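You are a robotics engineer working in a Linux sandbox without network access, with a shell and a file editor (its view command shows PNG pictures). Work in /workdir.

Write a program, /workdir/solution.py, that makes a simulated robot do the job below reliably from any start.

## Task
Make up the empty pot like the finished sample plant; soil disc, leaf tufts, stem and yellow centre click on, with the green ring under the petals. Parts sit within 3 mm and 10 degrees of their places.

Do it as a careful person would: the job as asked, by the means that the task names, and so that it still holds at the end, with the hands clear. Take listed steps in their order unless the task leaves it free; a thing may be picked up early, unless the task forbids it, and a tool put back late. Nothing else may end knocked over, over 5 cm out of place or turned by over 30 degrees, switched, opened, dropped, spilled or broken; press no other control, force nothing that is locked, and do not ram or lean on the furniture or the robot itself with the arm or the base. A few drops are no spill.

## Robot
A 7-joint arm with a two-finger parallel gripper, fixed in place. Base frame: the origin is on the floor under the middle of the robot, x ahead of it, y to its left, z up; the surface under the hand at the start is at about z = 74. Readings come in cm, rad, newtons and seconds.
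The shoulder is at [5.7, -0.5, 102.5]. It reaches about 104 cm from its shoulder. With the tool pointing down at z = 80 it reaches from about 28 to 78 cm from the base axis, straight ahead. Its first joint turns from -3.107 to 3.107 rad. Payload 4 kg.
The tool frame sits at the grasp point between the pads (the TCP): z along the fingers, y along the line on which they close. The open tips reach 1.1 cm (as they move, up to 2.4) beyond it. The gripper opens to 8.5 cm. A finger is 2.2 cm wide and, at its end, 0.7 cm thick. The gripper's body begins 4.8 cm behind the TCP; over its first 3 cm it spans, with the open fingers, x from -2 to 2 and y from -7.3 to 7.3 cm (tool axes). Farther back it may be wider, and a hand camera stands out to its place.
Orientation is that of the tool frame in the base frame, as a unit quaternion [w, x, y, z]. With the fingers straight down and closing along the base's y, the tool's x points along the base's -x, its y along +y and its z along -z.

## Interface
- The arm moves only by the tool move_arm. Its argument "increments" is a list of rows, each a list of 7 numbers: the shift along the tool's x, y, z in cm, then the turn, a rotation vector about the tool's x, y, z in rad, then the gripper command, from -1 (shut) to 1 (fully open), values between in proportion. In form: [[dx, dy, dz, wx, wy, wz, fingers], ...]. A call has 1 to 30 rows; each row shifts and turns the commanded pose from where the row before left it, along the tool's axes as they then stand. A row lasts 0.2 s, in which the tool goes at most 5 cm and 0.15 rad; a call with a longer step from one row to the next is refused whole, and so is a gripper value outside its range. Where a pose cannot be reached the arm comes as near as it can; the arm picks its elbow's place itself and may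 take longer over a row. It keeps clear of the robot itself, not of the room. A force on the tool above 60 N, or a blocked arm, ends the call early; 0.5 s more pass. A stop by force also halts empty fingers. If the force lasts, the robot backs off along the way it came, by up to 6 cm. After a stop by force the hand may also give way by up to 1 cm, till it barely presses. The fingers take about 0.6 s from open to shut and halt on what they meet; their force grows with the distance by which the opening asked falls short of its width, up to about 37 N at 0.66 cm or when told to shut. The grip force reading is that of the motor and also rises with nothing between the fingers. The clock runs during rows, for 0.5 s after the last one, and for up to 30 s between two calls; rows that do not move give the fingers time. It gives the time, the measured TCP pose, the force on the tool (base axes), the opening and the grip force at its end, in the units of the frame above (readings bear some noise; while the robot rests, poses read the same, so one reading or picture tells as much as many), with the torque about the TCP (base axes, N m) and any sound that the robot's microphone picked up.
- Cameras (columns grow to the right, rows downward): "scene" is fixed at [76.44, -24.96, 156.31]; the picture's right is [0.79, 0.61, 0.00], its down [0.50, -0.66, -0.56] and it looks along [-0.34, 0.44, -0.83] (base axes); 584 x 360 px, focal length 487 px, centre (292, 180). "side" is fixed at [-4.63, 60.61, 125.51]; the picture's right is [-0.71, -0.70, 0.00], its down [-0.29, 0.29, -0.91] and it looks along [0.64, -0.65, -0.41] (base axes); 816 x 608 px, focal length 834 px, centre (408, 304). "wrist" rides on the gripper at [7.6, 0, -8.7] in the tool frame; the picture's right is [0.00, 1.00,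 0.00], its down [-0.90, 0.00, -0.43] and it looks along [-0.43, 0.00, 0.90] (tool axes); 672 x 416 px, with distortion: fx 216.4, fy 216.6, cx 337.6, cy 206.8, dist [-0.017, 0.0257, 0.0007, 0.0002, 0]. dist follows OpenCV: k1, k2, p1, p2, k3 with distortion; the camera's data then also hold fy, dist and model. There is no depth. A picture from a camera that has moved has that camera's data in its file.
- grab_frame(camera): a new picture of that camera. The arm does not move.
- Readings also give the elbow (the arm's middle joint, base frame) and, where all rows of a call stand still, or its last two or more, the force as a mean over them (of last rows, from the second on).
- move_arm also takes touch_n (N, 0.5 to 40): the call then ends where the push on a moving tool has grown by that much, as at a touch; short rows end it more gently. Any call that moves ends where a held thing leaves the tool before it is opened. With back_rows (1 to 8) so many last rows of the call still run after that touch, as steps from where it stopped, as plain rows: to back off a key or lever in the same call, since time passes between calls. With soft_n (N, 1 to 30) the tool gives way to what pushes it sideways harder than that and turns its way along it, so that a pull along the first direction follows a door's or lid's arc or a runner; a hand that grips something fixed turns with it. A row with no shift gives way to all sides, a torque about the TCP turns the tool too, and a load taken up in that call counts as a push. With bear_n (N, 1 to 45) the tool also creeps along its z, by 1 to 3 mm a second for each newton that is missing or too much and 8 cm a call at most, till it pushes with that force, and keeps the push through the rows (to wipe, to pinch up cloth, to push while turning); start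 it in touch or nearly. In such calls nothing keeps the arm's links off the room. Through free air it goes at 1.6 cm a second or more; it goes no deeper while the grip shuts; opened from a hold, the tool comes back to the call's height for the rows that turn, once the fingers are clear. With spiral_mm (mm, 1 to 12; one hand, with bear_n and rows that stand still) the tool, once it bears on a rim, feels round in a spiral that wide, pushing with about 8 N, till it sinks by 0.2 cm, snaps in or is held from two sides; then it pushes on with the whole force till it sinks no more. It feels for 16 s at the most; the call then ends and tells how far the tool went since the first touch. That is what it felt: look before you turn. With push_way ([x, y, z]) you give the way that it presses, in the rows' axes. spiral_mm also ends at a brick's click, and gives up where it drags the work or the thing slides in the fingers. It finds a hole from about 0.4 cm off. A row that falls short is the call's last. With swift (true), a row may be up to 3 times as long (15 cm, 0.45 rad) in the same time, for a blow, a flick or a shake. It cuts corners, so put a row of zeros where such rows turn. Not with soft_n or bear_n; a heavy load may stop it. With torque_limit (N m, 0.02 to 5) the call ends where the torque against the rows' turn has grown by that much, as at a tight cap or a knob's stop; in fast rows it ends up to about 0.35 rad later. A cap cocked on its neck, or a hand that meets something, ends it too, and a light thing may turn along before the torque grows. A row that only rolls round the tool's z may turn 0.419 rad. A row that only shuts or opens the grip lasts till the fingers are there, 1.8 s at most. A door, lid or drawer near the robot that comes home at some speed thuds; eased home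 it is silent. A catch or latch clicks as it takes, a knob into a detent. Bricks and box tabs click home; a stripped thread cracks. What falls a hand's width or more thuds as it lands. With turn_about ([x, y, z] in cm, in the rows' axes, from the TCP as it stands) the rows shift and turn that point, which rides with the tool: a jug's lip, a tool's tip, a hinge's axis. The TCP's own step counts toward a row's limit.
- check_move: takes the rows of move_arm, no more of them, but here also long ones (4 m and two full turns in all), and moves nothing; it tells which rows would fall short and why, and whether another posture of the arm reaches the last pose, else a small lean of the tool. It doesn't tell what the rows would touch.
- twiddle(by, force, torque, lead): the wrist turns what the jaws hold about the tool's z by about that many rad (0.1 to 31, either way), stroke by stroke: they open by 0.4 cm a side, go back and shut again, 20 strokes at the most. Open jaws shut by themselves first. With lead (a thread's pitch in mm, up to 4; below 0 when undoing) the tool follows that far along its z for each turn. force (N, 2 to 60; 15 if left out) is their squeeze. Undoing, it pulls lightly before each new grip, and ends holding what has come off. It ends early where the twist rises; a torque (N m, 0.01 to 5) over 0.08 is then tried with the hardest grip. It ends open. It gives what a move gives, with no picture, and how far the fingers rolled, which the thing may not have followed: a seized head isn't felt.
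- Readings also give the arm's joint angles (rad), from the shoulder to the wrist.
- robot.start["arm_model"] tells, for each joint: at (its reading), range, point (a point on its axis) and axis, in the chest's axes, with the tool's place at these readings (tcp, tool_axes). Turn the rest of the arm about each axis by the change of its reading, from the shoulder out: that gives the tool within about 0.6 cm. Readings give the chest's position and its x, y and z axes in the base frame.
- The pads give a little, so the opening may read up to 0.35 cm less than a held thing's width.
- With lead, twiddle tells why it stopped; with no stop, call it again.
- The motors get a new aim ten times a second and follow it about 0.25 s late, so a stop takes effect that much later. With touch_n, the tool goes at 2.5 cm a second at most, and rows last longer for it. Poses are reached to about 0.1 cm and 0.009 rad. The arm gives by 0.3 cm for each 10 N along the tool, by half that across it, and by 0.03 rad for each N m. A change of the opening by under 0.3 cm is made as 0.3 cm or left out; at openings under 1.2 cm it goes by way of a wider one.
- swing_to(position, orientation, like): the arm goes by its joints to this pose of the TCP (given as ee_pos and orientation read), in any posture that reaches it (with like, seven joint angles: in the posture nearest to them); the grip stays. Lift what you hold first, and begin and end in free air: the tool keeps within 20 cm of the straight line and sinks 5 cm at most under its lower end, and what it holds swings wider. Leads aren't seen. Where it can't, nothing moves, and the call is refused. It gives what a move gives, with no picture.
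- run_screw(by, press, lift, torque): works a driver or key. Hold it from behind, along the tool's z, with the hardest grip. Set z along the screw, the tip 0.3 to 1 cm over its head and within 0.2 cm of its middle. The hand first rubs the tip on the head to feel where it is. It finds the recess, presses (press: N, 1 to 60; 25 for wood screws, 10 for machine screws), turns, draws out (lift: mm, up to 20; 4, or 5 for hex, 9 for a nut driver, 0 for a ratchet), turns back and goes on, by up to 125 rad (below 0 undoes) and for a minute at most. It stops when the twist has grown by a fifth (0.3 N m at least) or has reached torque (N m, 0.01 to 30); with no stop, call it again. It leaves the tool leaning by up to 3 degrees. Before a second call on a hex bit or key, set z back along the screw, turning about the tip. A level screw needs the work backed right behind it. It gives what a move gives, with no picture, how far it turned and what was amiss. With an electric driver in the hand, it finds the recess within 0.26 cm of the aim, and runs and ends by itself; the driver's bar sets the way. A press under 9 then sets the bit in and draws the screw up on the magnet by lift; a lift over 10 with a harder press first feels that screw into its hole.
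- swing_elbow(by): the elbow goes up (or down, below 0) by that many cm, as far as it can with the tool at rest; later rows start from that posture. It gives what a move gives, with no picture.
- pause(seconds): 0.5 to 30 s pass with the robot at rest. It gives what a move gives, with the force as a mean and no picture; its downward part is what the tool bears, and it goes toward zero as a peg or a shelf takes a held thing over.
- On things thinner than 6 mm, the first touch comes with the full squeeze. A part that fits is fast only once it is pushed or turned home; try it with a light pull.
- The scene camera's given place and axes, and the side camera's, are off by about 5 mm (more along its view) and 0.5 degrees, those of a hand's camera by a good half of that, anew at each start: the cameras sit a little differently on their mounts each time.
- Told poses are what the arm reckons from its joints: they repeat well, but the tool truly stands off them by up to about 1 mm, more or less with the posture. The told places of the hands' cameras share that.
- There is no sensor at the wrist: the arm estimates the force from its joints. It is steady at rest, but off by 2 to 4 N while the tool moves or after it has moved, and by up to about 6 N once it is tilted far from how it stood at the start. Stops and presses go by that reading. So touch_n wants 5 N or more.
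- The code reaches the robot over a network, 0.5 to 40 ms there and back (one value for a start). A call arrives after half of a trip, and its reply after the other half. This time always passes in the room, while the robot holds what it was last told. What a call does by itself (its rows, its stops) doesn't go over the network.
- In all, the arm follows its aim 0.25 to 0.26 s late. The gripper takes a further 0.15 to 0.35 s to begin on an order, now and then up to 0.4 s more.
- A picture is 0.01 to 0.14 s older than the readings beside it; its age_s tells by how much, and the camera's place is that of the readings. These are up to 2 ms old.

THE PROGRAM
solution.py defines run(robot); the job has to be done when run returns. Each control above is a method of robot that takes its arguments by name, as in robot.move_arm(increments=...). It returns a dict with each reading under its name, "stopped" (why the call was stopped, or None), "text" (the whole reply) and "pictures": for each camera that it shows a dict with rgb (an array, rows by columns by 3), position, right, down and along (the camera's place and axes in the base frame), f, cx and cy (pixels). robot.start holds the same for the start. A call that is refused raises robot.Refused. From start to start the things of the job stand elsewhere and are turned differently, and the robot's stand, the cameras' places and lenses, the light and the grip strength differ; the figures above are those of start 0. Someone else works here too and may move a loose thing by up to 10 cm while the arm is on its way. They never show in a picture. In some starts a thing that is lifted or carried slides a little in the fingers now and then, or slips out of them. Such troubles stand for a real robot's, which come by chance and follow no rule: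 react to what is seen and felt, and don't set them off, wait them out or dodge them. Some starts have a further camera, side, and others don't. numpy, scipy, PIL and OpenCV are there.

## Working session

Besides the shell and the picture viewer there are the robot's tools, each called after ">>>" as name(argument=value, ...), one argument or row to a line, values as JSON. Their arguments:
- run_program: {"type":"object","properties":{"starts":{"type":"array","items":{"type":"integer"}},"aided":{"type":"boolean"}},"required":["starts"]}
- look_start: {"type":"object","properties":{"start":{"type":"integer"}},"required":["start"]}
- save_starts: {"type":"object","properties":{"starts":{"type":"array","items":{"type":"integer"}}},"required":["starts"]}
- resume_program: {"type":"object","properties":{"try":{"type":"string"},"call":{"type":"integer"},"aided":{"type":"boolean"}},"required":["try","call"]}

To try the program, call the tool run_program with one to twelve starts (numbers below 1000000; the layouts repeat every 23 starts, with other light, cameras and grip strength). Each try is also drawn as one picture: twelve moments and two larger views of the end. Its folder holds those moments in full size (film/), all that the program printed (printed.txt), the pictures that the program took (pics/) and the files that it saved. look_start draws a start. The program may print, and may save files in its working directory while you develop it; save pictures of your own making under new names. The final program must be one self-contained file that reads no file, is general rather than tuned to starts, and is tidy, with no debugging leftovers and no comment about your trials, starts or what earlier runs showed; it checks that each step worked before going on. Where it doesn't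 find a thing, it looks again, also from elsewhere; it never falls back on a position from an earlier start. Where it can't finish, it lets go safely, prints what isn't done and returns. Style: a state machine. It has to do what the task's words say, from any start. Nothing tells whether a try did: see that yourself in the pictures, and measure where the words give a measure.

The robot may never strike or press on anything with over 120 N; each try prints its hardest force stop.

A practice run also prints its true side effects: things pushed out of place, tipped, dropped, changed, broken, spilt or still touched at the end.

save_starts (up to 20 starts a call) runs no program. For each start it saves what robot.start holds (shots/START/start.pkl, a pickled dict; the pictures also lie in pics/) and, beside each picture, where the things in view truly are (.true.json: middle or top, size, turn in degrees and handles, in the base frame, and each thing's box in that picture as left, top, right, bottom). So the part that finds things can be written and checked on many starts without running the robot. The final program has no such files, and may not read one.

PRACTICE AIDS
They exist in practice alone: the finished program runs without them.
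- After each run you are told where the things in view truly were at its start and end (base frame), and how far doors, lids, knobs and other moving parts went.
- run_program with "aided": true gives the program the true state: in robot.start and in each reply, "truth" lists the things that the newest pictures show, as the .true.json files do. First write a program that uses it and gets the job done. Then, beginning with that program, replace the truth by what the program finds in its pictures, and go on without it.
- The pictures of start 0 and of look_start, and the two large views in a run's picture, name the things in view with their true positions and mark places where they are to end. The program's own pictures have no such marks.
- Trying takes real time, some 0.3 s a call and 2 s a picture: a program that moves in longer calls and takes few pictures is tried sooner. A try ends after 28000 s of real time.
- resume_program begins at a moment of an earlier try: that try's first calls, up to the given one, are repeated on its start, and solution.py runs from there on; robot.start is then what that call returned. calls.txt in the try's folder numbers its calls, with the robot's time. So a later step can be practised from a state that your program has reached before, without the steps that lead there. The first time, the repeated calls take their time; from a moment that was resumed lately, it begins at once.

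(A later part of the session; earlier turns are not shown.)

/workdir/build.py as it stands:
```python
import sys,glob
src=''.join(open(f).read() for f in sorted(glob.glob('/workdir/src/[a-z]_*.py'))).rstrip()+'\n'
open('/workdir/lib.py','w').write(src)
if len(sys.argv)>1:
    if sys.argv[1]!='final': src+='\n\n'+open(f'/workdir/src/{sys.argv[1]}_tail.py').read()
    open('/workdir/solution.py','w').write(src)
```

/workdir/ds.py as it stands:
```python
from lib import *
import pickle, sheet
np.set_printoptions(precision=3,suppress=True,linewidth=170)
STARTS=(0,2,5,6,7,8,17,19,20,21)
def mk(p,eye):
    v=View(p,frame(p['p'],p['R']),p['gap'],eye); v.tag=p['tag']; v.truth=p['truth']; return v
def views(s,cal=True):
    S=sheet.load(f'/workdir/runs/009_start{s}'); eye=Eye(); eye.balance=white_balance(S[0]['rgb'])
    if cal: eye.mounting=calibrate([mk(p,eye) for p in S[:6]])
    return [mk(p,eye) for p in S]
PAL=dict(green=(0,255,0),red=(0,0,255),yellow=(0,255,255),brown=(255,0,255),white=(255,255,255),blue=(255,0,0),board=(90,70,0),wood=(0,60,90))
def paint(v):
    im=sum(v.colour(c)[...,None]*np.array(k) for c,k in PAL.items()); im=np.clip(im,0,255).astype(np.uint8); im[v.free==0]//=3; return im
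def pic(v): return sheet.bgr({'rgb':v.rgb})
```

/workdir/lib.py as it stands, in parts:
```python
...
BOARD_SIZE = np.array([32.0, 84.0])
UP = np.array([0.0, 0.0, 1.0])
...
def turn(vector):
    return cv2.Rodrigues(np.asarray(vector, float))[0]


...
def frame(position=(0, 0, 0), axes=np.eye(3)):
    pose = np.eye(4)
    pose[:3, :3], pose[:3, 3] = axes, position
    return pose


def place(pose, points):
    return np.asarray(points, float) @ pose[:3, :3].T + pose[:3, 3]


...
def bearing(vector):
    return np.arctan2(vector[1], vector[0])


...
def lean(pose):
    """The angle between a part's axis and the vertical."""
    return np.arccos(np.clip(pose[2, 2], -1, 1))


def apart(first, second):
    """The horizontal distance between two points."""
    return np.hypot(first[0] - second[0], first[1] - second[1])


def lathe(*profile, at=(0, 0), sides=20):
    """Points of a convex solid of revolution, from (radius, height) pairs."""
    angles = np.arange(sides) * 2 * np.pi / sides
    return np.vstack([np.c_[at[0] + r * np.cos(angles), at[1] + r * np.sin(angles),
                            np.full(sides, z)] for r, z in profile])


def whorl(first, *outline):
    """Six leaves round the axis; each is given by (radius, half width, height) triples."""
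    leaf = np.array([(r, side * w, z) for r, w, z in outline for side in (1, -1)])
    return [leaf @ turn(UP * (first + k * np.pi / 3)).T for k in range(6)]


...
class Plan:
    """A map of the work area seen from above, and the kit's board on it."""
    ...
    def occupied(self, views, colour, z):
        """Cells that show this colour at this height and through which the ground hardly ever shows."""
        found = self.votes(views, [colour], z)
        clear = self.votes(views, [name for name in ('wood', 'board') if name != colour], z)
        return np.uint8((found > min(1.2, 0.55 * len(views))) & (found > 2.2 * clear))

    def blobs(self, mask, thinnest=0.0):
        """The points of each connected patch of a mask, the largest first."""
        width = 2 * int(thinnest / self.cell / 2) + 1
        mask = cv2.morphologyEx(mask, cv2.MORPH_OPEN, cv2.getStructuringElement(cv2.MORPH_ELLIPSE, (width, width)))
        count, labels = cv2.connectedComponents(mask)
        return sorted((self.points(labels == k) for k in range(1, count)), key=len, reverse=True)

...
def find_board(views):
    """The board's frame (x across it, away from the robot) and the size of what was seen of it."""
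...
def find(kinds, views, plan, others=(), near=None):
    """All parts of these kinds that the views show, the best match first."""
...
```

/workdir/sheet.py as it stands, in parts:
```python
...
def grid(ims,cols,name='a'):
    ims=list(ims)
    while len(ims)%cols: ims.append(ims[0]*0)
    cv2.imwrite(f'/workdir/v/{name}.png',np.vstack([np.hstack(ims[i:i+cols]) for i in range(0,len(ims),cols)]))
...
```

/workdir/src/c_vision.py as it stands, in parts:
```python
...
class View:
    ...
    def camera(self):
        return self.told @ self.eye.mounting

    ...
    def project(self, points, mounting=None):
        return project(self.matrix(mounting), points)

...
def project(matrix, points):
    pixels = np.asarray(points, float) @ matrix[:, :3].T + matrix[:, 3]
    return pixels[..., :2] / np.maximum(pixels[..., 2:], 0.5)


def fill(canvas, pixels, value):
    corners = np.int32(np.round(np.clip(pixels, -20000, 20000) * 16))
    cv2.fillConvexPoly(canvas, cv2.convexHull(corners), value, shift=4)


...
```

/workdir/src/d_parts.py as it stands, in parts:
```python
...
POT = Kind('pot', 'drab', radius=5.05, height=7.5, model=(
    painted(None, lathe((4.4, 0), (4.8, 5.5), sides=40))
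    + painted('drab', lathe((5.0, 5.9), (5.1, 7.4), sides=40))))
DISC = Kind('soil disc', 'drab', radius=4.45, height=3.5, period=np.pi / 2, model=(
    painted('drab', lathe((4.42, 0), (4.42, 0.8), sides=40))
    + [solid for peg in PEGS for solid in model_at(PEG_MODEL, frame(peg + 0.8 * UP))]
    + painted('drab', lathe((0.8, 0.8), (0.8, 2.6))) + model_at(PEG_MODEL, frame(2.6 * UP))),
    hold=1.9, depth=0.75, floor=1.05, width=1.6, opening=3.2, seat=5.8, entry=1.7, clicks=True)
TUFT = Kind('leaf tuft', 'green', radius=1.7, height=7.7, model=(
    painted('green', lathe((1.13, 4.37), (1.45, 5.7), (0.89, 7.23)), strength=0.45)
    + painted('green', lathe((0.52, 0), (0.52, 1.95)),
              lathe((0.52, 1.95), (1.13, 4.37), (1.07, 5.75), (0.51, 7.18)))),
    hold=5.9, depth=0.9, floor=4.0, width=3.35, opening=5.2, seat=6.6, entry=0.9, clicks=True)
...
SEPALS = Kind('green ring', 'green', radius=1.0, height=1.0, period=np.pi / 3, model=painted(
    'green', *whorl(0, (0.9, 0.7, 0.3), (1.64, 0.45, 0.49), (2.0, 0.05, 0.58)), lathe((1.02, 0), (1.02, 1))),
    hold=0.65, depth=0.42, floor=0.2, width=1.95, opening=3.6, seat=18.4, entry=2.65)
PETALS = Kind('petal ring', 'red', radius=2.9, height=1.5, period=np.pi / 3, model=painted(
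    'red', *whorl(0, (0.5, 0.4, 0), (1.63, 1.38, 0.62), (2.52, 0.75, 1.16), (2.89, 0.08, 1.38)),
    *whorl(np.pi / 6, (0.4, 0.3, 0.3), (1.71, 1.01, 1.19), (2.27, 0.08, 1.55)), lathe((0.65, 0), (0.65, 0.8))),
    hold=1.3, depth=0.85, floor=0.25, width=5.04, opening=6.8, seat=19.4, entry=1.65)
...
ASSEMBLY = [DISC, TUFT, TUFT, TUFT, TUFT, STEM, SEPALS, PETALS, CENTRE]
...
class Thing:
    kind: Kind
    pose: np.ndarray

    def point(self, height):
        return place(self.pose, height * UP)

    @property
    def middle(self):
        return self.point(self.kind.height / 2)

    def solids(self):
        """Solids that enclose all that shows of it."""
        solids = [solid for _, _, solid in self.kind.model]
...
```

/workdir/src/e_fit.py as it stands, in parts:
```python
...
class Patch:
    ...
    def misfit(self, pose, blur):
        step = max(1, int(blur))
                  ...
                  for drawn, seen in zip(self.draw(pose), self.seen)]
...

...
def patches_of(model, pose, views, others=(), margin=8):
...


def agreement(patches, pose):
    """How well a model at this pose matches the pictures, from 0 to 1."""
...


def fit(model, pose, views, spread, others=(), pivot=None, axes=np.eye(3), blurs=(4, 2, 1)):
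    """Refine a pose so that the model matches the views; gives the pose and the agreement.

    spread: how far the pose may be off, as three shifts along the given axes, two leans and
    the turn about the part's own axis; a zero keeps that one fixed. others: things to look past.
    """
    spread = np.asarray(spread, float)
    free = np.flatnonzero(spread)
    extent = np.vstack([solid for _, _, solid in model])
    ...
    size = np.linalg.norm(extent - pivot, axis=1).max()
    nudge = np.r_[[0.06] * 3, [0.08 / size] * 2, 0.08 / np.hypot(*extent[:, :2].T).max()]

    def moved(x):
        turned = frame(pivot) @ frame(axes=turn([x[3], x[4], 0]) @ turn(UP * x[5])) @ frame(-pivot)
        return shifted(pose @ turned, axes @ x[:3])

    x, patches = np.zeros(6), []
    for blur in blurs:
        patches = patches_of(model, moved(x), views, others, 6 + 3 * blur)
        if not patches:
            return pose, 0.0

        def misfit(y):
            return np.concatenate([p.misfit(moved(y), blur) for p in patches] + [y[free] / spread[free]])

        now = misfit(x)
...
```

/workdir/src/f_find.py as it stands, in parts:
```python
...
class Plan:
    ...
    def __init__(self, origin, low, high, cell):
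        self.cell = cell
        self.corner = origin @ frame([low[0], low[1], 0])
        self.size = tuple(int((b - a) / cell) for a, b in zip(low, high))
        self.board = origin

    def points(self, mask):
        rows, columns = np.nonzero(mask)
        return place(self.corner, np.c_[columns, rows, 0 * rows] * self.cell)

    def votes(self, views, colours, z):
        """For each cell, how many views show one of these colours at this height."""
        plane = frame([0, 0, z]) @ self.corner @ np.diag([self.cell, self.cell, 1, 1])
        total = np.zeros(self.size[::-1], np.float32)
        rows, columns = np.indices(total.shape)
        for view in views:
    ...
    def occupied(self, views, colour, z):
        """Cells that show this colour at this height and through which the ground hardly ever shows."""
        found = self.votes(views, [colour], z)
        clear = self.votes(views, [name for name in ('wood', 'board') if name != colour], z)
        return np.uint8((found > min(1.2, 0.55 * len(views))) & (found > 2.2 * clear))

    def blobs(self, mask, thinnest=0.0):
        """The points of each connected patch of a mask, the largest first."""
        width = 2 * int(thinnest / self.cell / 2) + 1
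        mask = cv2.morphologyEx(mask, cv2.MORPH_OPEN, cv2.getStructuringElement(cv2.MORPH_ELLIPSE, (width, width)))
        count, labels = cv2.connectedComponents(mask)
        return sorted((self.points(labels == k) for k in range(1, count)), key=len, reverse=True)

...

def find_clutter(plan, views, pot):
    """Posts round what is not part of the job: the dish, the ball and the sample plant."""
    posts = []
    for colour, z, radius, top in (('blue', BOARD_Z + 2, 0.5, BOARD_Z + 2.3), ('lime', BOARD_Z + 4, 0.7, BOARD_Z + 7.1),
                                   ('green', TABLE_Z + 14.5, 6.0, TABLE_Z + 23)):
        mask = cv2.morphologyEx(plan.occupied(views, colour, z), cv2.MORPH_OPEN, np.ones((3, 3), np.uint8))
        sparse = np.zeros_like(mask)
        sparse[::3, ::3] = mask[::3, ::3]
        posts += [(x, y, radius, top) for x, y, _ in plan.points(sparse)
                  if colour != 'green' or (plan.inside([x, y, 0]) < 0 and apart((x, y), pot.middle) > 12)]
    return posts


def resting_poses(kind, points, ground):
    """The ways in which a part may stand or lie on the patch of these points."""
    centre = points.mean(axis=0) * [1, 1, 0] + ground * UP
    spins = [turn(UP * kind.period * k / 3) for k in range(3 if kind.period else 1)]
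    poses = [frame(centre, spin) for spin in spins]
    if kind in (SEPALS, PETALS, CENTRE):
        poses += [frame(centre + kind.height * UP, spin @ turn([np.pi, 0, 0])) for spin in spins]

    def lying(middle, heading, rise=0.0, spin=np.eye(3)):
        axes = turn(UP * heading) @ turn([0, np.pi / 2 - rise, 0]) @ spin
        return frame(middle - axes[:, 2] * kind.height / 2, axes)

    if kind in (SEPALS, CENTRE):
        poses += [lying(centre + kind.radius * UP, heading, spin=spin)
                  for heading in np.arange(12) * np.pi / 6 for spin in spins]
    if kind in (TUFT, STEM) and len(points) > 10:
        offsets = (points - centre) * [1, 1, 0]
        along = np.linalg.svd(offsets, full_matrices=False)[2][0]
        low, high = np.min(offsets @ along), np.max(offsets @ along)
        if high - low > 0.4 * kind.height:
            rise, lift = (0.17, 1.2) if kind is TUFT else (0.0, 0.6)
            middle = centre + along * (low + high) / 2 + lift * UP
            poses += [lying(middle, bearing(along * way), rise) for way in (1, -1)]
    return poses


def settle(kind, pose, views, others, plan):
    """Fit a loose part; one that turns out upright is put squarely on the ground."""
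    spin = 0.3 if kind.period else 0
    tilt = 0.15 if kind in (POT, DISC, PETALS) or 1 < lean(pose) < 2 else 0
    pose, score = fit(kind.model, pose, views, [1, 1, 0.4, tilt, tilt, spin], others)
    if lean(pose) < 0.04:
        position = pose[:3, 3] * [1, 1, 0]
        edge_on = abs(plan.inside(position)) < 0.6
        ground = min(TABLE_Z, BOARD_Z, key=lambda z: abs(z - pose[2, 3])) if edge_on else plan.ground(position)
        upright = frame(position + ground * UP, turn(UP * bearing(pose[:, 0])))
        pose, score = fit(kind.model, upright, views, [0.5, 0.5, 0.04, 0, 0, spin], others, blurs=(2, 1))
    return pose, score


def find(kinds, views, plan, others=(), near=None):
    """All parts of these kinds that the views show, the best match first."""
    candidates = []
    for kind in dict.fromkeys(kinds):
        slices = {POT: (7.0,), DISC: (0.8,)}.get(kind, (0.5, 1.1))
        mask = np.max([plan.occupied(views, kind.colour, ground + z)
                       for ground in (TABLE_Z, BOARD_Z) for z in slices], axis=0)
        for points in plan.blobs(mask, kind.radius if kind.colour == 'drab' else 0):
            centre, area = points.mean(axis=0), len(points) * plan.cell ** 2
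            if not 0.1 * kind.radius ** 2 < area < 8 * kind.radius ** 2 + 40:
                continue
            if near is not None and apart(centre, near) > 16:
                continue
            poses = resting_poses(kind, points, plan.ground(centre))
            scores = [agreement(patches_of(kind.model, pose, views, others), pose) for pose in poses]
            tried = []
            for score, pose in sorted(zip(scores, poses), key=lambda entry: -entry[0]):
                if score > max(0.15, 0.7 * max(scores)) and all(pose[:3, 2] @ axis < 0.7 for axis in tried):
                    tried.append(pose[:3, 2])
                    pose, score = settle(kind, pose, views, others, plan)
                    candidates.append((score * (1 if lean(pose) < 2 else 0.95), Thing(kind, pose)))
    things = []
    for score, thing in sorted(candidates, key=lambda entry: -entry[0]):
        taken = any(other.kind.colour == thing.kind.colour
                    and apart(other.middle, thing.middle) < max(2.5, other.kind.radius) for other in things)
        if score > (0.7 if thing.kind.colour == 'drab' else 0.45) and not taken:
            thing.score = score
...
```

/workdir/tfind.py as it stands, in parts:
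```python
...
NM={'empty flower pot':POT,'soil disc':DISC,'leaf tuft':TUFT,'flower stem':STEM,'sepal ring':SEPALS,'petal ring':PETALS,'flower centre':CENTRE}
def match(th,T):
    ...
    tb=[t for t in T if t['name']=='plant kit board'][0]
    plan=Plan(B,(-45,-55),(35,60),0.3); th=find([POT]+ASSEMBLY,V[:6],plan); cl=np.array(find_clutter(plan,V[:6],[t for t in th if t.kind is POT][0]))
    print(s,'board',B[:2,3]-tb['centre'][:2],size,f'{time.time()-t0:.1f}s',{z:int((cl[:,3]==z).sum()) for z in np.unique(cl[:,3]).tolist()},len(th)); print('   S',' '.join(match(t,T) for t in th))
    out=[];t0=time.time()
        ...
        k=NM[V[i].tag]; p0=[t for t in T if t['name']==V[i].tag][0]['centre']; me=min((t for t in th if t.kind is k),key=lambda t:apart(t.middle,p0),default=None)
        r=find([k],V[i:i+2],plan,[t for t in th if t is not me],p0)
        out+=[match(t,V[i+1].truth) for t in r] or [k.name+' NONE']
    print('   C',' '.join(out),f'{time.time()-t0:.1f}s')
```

View /workdir/v/a.png

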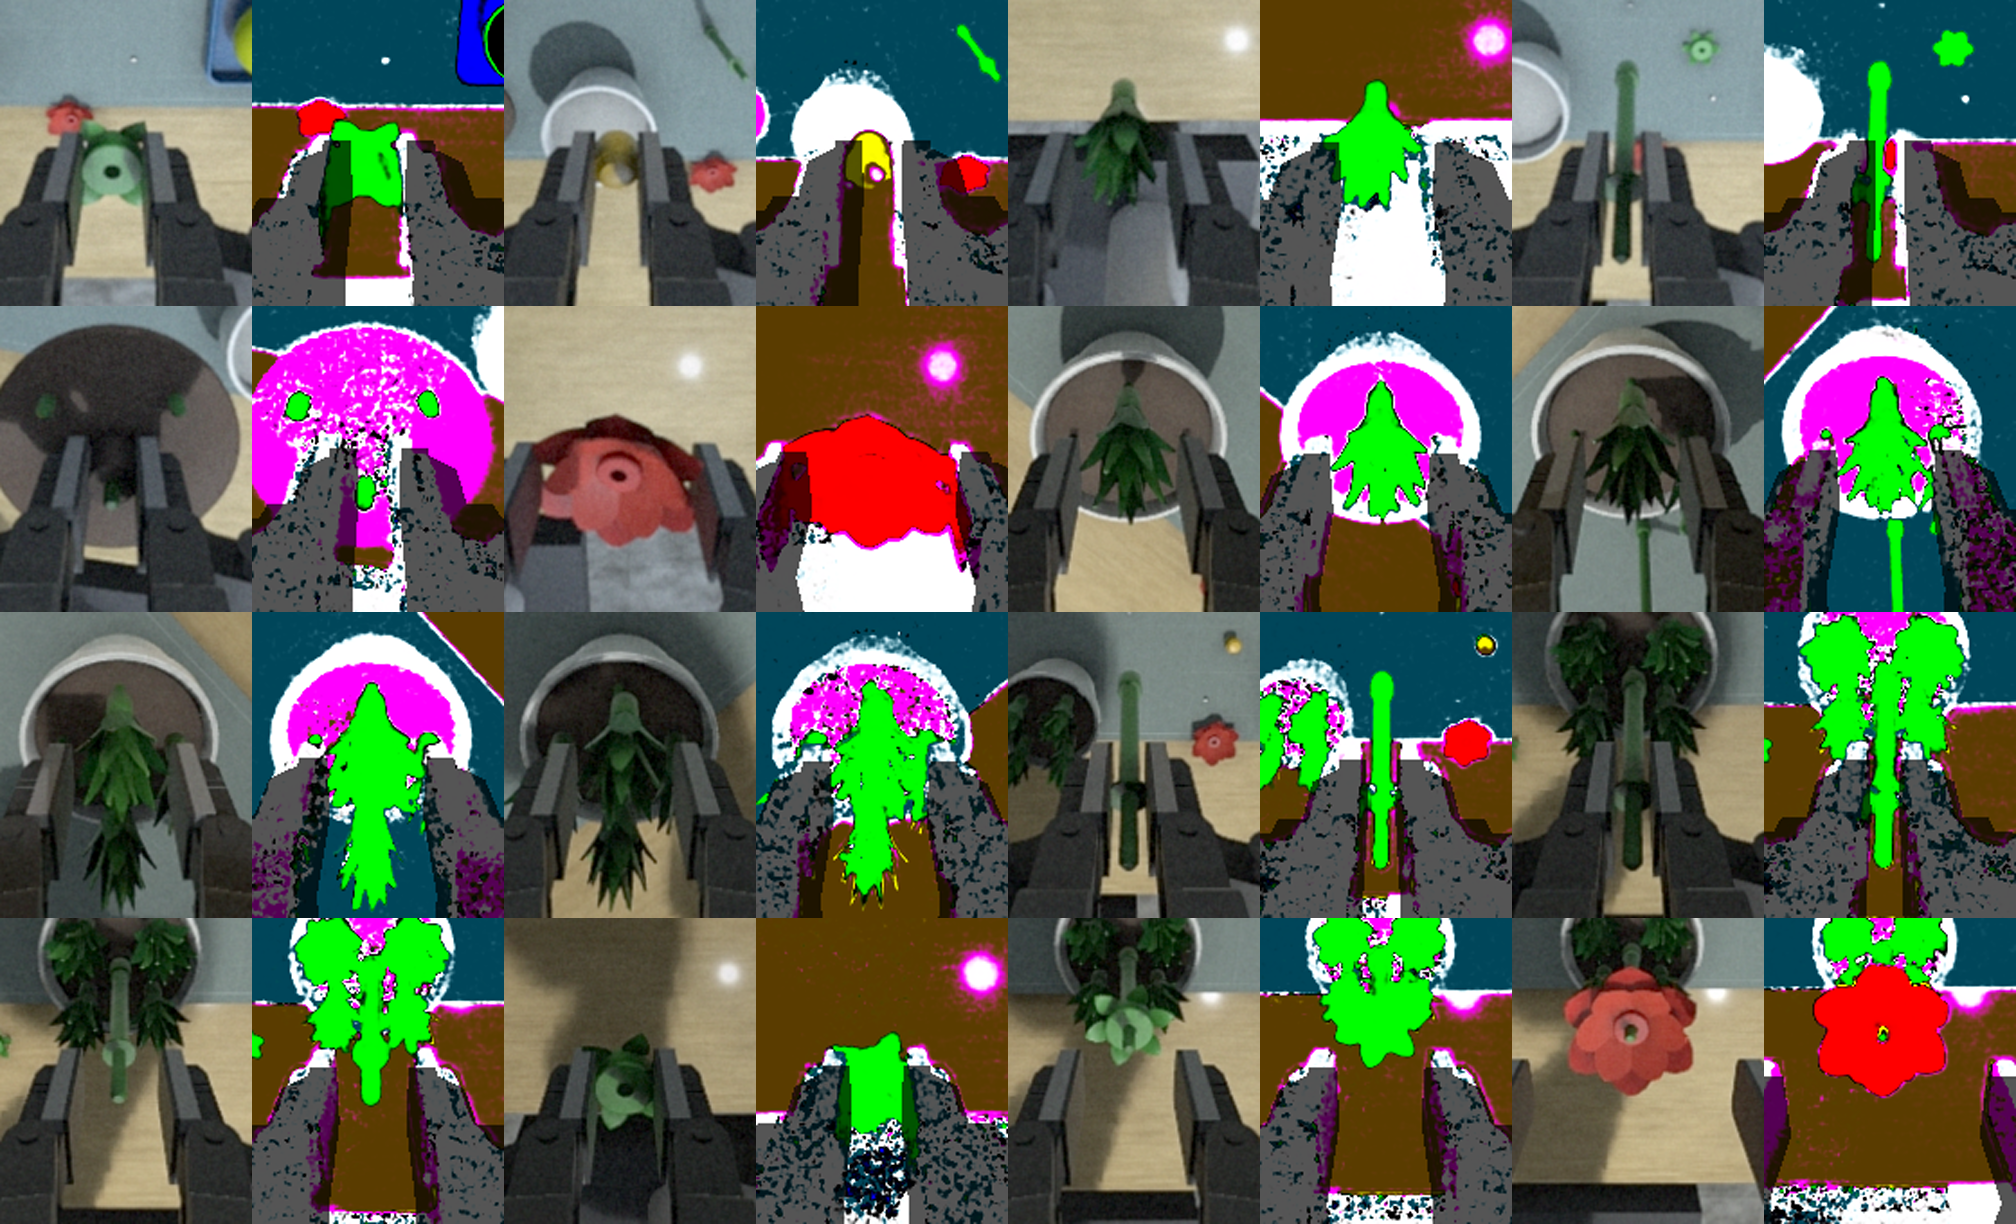

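```bash
cd /workdir && python3 - <<'E'
import sys; sys.path.insert(0,'/workdir')
from shp import *
ims=[]
def z(v,P,r=2.6):
    c=v.project(P); d=np.linalg.norm(v.camera[:3,3]-P); s=160/(r*216/d); M=np.array([[s,0,160-s*c[0]],[0,s,160-s*c[1]]])
    return cv2.warpAffine(sheet.bgr({'rgb':v.rgb},.6),M,(320,320),flags=cv2.INTER_CUBIC)
for s in (0,7,17):
    V=views(s)
    for v in V[18:21]+([V[8]] if s==0 else []):
        t=[t for t in v.truth if t['name']=='sepal ring'][0]; ims.append(z(v,np.array(t['centre'])))
sheet.grid(ims,5,'b')
V=views(17); B,_=find_board(V[:6]); plan=Plan(B,(-45,-55),(35,60),0.3)
m=plan.occupied(V[6:8],'drab',74.8); 
for p in plan.blobs(m,4.45): print(p.mean(0),len(p)*.09)
print([t for t in V[6].truth if t['name']=='soil disc'])
for th in find([DISC],V[6:8],plan): print(th.pose,th.score)
E
```

```text
[60.739 -1.488  0.   ] 77.58
[{'name': 'soil disc', 'centre': [46.5, 6.4, 76.4], 'size': [8.9, 8.9, 3.5], 'yaw': -80.0, 'tilt': 10, 'foot_top_z': [73.9, 79.0]}]
[[ 0.935  0.027 -0.353 58.119]
 [ 0.03   0.988  0.154  0.866]
 [ 0.353 -0.155  0.923 81.462]
 [ 0.     0.     0.     1.   ]] 0.8373643832505081
[[ 0.614 -0.235  0.754 20.886]
 [ 0.521  0.838 -0.164 17.01 ]
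 [-0.593  0.493  0.636 79.745]
 [ 0.     0.     0.     1.   ]] 0.7566984814136163
[[ 0.246 -0.207  0.947 25.514]
 [ 0.764  0.642 -0.058  6.144]
 [-0.596  0.738  0.316 83.781]
 [ 0.     0.     0.     1.   ]] 0.7518150722626996
```

View /workdir/v/b.png

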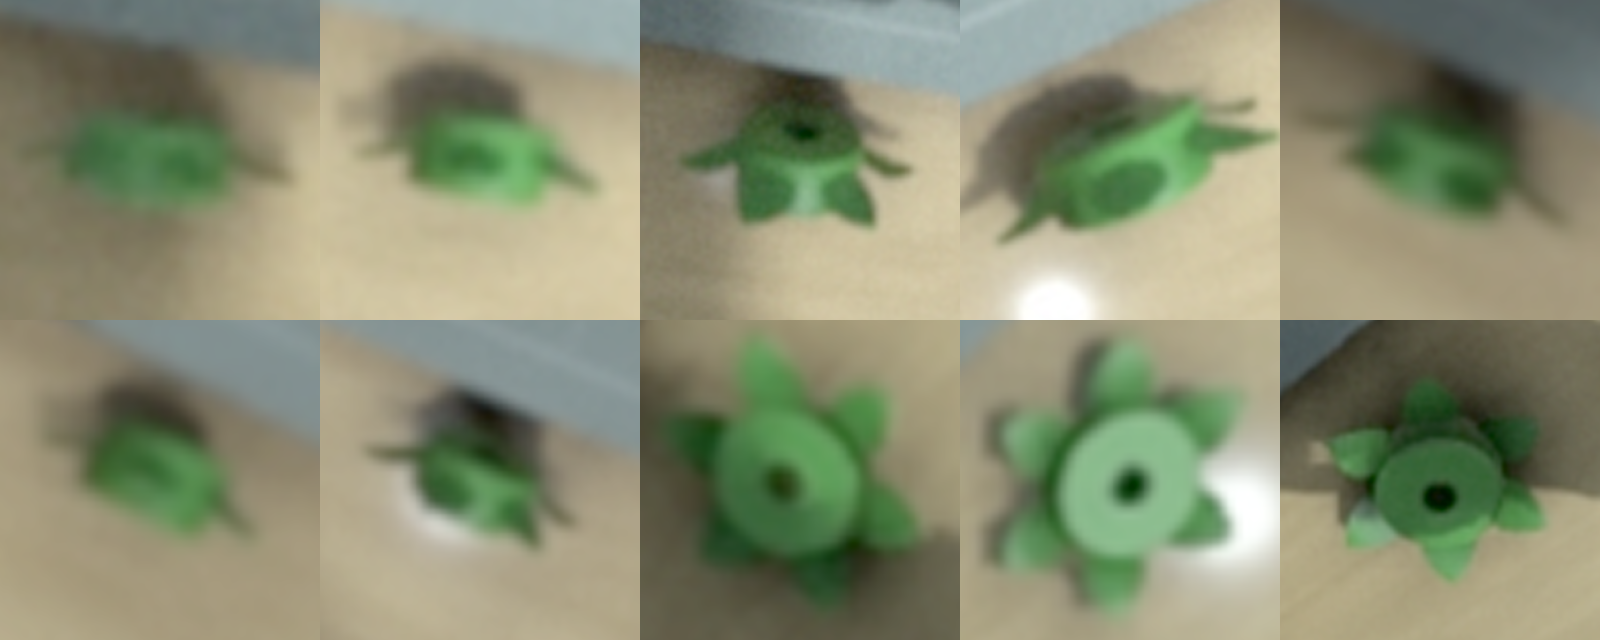

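```bash
cd /workdir && python3 - <<'E'
s=open('src/e_fit.py').read()
i=s.index("def fit(")
s=s[:i]+'''def fit(model, pose, views, shift, tilt=0.0, spin=0.0, others=(), pivot=None, axes=np.eye(3), blurs=(4, 2, 1)):
    """Refine a pose so that the model matches the views; gives the pose and the agreement.

    shift and tilt tell how far the pose may be off along and about the given axes, and spin how
    far about the part's own axis; a zero keeps that one fixed. others: things to look past.
    """
    spread = np.r_[shift, np.multiply(tilt, np.ones(3)), spin]
    free = np.flatnonzero(spread)
    extent = np.vstack([solid for _, _, solid in model])
    pivot = extent.mean(axis=0) * UP if pivot is None else np.asarray(pivot, float)
    size = np.linalg.norm(extent - pivot, axis=1).max()
    nudge = np.r_[[0.06] * 3, [0.08 / size] * 3, 0.08 / np.hypot(*extent[:, :2].T).max()]

    def moved(x):
        turned = turn(axes @ x[3:6]) @ pose[:3, :3] @ turn(UP * x[6])
        return frame(place(pose, pivot) + axes @ x[:3] - turned @ pivot, turned)

    x, patches = np.zeros(7), []
'''+s[s.index("    for blur in blurs:"):]
open('src/e_fit.py','w').write(s)

s=open('src/d_parts.py').read()
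s=s.replace("whorl(0, (0.9, 0.7, 0.3), (1.64, 0.45, 0.49), (2.0, 0.05, 0.58))","whorl(0, (0.9, 0.6, 0.22), (1.6, 0.45, 0.47), (2.0, 0.05, 0.63))")
s=s.replace("""    pose: np.ndarray

    def point""","""    pose: np.ndarray
    score: float = 0.0

    def point""")
s+='''
class Clutter:
    """Something that is not part of the job and has to be left alone."""

    def __init__(self, footprint, margin, top):
        self.footprint, self.margin, self.top = footprint[:, :2], margin, top

    def solids(self):
        corners = cv2.convexHull(np.float32(self.footprint))[:, 0]
        profile = (self.margin, TABLE_Z), (self.margin, self.top)
        return [np.vstack([lathe(*profile, at=corner, sides=8) for corner in corners])]

    def confuses(self, view, pose, colours):
        nearest = np.linalg.norm(self.footprint - view.camera[:2, 3], axis=1).min() - self.margin
        return self.top > pose[2, 3] + 4 and nearest < apart(view.camera[:3, 3], pose[:3, 3]) + 3

    def covers(self, point):
        return np.linalg.norm(self.footprint - point[:2], axis=1).min() < self.margin

    def posts(self):
        return [(x, y, self.margin, self.top) for x, y in np.unique(np.round(self.footprint), axis=0)]

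'''
open('src/d_parts.py','w').write(s)

s=open('src/f_find.py').read()
s=s.replace("""        self.board = origin
""","""        self.board = origin
        self.table = np.ones(self.size[::-1], np.uint8)

    def mark_table(self, views):
        \"\"\"Leave out whatever lies beyond the table's edges.\"\"\"
        surface = self.occupied(views, 'wood', TABLE_Z) | self.occupied(views, 'board', BOARD_Z)
        blobs = self.blobs(surface, 1.5)
        if blobs:
            self.table[:] = 0
            fill(self.table, place(np.linalg.inv(self.corner), blobs[0])[:, :2] / self.cell, 1)
""")
s=s.replace("""        return np.uint8((found > min(1.2, 0.55 * len(views))) & (found > 2.2 * clear))""","""        return self.table * ((found > min(1.2, 0.55 * len(views))) & (found > 2.2 * clear))""")
s=s.replace("""        width = 2 * int(thinnest / self.cell / 2) + 1
""","""        width = 2 * int(thinnest / self.cell / 2) + 1
        mask = cv2.morphologyEx(mask, cv2.MORPH_CLOSE, np.ones((min(width, 5),) * 2, np.uint8))
""")
i=s.index("def find_clutter"); j=s.index("def resting_poses")
s=s[:i]+'''def find_clutter(plan, views):
    """The dish, the ball in it, and the sample plant, which stands beyond the board."""
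    clutter = [Clutter(points, 0.7, top)
               for colour, z, top in (('blue', BOARD_Z + 2, BOARD_Z + 2.3), ('lime', BOARD_Z + 4, BOARD_Z + 7.1))
               for points in plan.blobs(plan.occupied(views, colour, z), 1.0)]
    for points in plan.blobs(plan.occupied(views, 'green', TABLE_Z + 11.5), 1.0):
        if place(np.linalg.inv(plan.board), points.mean(axis=0))[0] > BOARD_SIZE[0] / 2 + 2:
            clutter.append(Clutter(points, 6.5, TABLE_Z + 23))
    return clutter


'''+s[j:]
i=s.index("def settle")
s=s[:i]+'''def settle(kind, pose, views, others, plan):
    """Fit a loose part; it scores nothing unless it rests on the ground in a possible way."""
    spin = 0.3 if kind.period else 0
    if 1 < lean(pose) < 2:
        rise = 0.08 if kind is TUFT else 0
        axes = turn(UP * bearing(pose[:, 2]))
        pose, score = fit(kind.model, pose, views, (1, 1, 0.2), (0, rise, 0.3), spin, others, axes=axes)
    else:
        tilt = 0.15 if kind in (POT, DISC, PETALS) else 0
        pose, score = fit(kind.model, pose, views, (1, 1, 0.4), (tilt, tilt, 0), spin, others)
    inside = plan.inside(pose[:3, 3])
    propped = -kind.radius - 0.3 < inside < 0.7
    if lean(pose) < (0.04 if propped or kind is POT else 0.11):
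        ground = plan.ground(pose[:3, 3])
        if abs(inside) < 0.6:
            ground = min(TABLE_Z, BOARD_Z, key=lambda z: abs(z - pose[2, 3]))
        if abs(pose[2, 3] - ground) < 0.8:
            upright = frame(pose[:3, 3] * [1, 1, 0] + ground * UP, turn(UP * bearing(pose[:, 0])))
            pose, score = fit(kind.model, upright, views, (0.5, 0.5, 0.04), 0, spin, others, blurs=(2, 1))
    lowest = min(solid[:, 2].min() for solid in Thing(kind, pose).solids())
    return pose, score * (TABLE_Z - 1.3 < lowest < plan.ground(pose[:3, 3]) + 0.9)


def find(kinds, views, plan, others=(), near=None):
    """All parts of these kinds that the views show, the best match first."""
    candidates = []
    for kind in dict.fromkeys(kinds):
        slices = {POT: (7.0,), DISC: (0.8,)}.get(kind, (0.5, 1.1))
        mask = np.max([plan.occupied(views, kind.colour, ground + z)
                       for ground in (TABLE_Z, BOARD_Z) for z in slices], axis=0)
        for points in plan.blobs(mask, kind.radius if kind.colour == 'drab' else 0):
            centre, area = points.mean(axis=0), len(points) * plan.cell ** 2
            if (not 0.1 * kind.radius ** 2 < area < 8 * kind.radius ** 2 + 40
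                    or (near is not None and apart(centre, near) > 16)
                    or any(isinstance(other, Clutter) and other.covers(centre) for other in others)):
                continue
            poses = resting_poses(kind, points, plan.ground(centre))
            scores = [agreement(patches_of(kind.model, pose, views, others), pose) for pose in poses]
            tried = []
            for score, pose in sorted(zip(scores, poses), key=lambda entry: -entry[0]):
                if score > max(0.15, 0.7 * max(scores)) and all(pose[:3, 2] @ axis < 0.7 for axis in tried):
                    tried.append(pose[:3, 2])
                    candidates.append(Thing(kind, *settle(kind, pose, views, others, plan)))
    things = []
    for thing in sorted(candidates, key=lambda candidate: 0.02 * lean(candidate.pose) - candidate.score):
        taken = any(other.kind.colour == thing.kind.colour
                    and apart(other.middle, thing.middle) < max(2.5, other.kind.radius) for other in things)
        if thing.score > (0.7 if thing.kind.colour == 'drab' else 0.45) and not taken:
            things.append(thing)
    return things

'''
open('src/f_find.py','w').write(s)
s=open('tfind.py').read()
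s=s.replace("th=find([POT]+ASSEMBLY,V[:6],plan); cl=np.array(find_clutter(plan,V[:6],[t for t in th if t.kind is POT][0]))","plan.mark_table(V[:6]); cl=find_clutter(plan,V[:6]); th=find([POT]+ASSEMBLY,V[:6],plan,cl)")
s=s.replace("{z:int((cl[:,3]==z).sum()) for z in np.unique(cl[:,3]).tolist()}","[(len(c.posts()),c.top) for c in cl]").replace("[t for t in th if t is not me]","[t for t in th if t is not me]+cl")
s=s.replace("print('   S',' '.join(match(t,T) for t in th))","print('   S',' '.join(m for m in (match(t,T) for t in th) if 1) if len(sys.argv)>1 else ' '.join(match(t,T) for t in th if min(apart(t.middle,u['centre']) for u in T if NM.get(u['name']) is t.kind)>.5))")
s=s.replace("    print('   C',' '.join(out),f'{time.time()-t0:.1f}s')","    print('   C',' '.join(o for o in out if o[:4] in('soil','disc','gree','cent','peta')),len(out),f'{time.time()-t0:.1f}s')")
open('tfind.py','w').write(s)
E
python3 build.py && python3 tfind.py && python3 - <<'E'
import sys; sys.path.insert(0,'/workdir')
from ds import *
for s in STARTS:
    V=views(s); B,_=find_board(V[:6]); plan=Plan(B,(-45,-55),(35,60),0.3)
    t=[t for t in V[20].truth if t['name']=='sepal ring'][0]
    for vs in (V[18:20],V[18:21],V[20:21]):
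        th=find([SEPALS],V[18:21],plan,near=t['centre']); th=min(th,key=lambda a:apart(a.middle,t['centre'])); out=[]
        for P in (th.pose,th.pose@frame(UP,turn([np.pi,0,0]))):
            ly=1<lean(P)<2
            Q,sc=fit(SEPALS.model,P,vs,(.3,.3,.1),(0,0,.2*ly),.2,blurs=(2,1)); ps=patches_of(SEPALS.model,Q,vs)
            out.append(f"{np.degrees(lean(Q)):.0f}/{np.degrees(bearing(Q[:,2])):.0f} {sc:.3f} {sum((p.misfit(Q,1)**2).sum() for p in ps):.0f}")
        print(s,len(vs),out,end=' | ')
    print()
E
```

```text
0 board [-0.15  0.05] [31.5 83.7] 22.2s [(73, 77.2), (56, 82.0), (25, 97.0)] 10
   S disc[0.72 15.35,35.87,1.78 39/0]
   C disc[0.90 -0.05,0.02,-0.06 0/0] gree[0.79 0.07,0.01,0.26 90/90 h-179] peta[0.96 -0.04,0.07,-0.02 3/3] cent[0.81 0.11,0.08,0.03 0/0] 7 2.6s
2 board [ 0.3 -0.2] [31.8 83.4] 19.7s [(81, 77.2), (50, 82.0), (29, 97.0)] 11
   S disc[0.76 21.10,-12.71,1.97 41/9] tuft[0.65 0.45,-0.23,-0.12 0/0]
   C disc[0.94 0.15,0.05,-0.07 11/9] gree[0.91 0.03,-0.16,-0.07 0/0] peta[0.96 0.18,-0.08,-0.07 0/0] cent[0.76 -0.04,-0.14,-0.03 0/0] 7 1.7s
5 board [0.05 0.2 ] [31.5 83.4] 21.1s [(75, 77.2), (50, 82.0), (33, 97.0)] 10
   S 
   C disc[0.93 -0.05,0.01,-0.12 0/0] gree[0.89 0.04,0.00,0.01 0/0] peta[0.96 -0.14,0.01,0.01 15/17] cent[0.86 -0.13,0.03,-0.03 0/0] 7 2.2s
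6 board [-1.4  -0.05] [34.2 83.7] 21.4s [(86, 77.2), (55, 82.0), (18, 97.0)] 11
   S disc[0.70 14.63,28.21,0.75 29/6]
   C disc[0.93 0.10,0.01,-0.07 9/6] gree[0.91 0.09,0.05,0.06 0/0] peta[0.97 0.17,-0.02,0.04 0/0] cent[0.78 0.09,0.05,-0.02 0/0] 7 1.7s
7 board [-0.251  0.178] [31.774 83.401] 18.6s [(81, 77.2), (54, 82.0), (5, 97.0)] 11
   S disc[0.75 8.63,21.35,1.64 37/0]
   C disc[0.92 -0.04,0.04,-0.02 0/0] gree[0.75 0.03,0.03,0.02 90/90 h-5] peta[0.96 -0.09,0.11,-0.07 0/0] cent[0.87 0.07,0.08,0.00 0/0] 7 1.4s
8 board [ 0.258 -0.244] [31.858 84.065] 14.6s [(81, 77.2), (54, 82.0), (4, 97.0)] 11
   S disc[0.70 12.36,47.85,0.55 31/10]
   C disc[0.93 0.31,-0.10,-0.14 13/10] gree[0.86 0.25,-0.08,-0.04 0/0] peta[0.96 0.17,-0.17,-0.14 3/0] cent[0.83 0.13,-0.19,-0.05 0/0] 7 1.7s
17 board [-0.15  0.15] [31.5 83.7] 16.0s [(79, 77.2), (53, 82.0), (21, 97.0)] 11
   S disc[0.72 11.91,35.84,1.20 40/10]
   C disc[0.94 -0.10,-0.06,0.04 12/10] gree[0.92 0.04,0.08,0.04 0/0] peta[0.96 0.06,0.14,-0.14 0/0] cent[0.84 -0.03,0.10,0.03 0/0] 7 1.9s
19 board [-0.8   0.25] [33.6 83.7] 14.8s [(78, 77.2), (53, 82.0), (23, 97.0)] 11
   S disc[0.74 18.01,57.50,2.38 38/0]
   C disc[0.92 0.12,0.01,-0.08 0/0] gree[0.91 0.18,0.05,0.11 0/0] peta[0.97 0.20,-0.02,0.03 0/0] cent[0.80 0.18,-0.02,0.07 0/0] 7 1.4s
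20 board [-0.062  0.058] [31.843 83.848] 21.5s [(78, 77.2), (52, 82.0), (21, 97.0)] 11
   S disc[0.71 13.02,39.92,1.29 36/7]
   C disc[0.93 0.11,-0.04,-0.15 10/7] gree[0.89 0.11,-0.12,0.08 0/0] peta[0.96 0.11,-0.10,-0.04 0/0] cent[0.84 -0.01,-0.07,-0.04 0/0] 7 2.0s
21 board [ 0.124 -0.13 ] [31.97  83.926] 17.4s [(74, 77.2), (53, 82.0), (34, 97.0)] 11
   S disc[0.71 22.93,34.99,1.81 39/0]
   C disc[0.92 0.06,0.12,-0.12 0/0] gree[0.90 0.10,0.11,0.00 0/0] peta[0.96 0.18,0.09,0.03 2/0] cent[0.83 0.12,-0.00,0.06 0/0] 7 1.5s
0 2 ['90/-178 0.789 73', '90/3 0.785 75'] | 0 3 ['90/-175 0.802 325', '90/4 0.774 423'] | 0 1 ['90/-174 0.847 141', '90/4 0.786 255'] | 
2 2 ['0/0 0.916 54', '180/-67 0.904 74'] | 2 3 ['0/0 0.916 92', '180/-67 0.908 118'] | 2 1 ['0/0 0.916 30', '180/-67 0.914 36'] | 
5 2 ['0/0 0.893 88', '180/-61 0.895 92'] | 5 3 ['0/0 0.897 135', '180/-61 0.897 148'] | 5 1 ['0/0 0.902 37', '180/-61 0.903 40'] | 
6 2 ['0/0 0.916 37', '180/-81 0.910 40'] | 6 3 ['0/0 0.917 108', '180/-81 0.908 121'] | 6 1 ['0/0 0.917 67', '180/-81 0.904 74'] | 
7 2 ['90/-1 0.750 105', '90/179 0.748 118'] | 7 3 ['90/-6 0.774 189', '90/174 0.768 195'] | 7 1 ['90/-11 0.800 56', '90/170 0.785 62'] | 
8 2 ['0/0 0.861 202', '180/-99 0.861 206'] | 8 3 ['0/0 0.864 271', '180/-99 0.865 278'] | 8 1 ['0/0 0.887 42', '180/-99 0.887 42'] | 
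17 2 ['0/0 0.924 35', '180/-64 0.919 39'] | 17 3 ['0/0 0.926 97', '180/-64 0.907 165'] | 17 1 ['0/0 0.943 28', '180/-64 0.904 98'] | 
19 2 ['0/0 0.921 34', '180/-55 0.916 34'] | 19 3 ['0/0 0.925 60', '180/-55 0.919 71'] | 19 1 ['0/0 0.926 23', '180/-55 0.916 35'] | 
20 2 ['0/0 0.892 95', '180/-63 0.890 107'] | 20 3 ['0/0 0.910 123', '180/-63 0.904 151'] | 20 1 ['0/0 0.934 23', '180/-63 0.922 38'] | 
21 2 ['0/0 0.899 96', '180/-86 0.892 110'] | 21 3 ['0/0 0.910 177', '180/-86 0.891 294'] | 21 1 ['0/0 0.946 33', '180/-86 0.901 138'] | 
```

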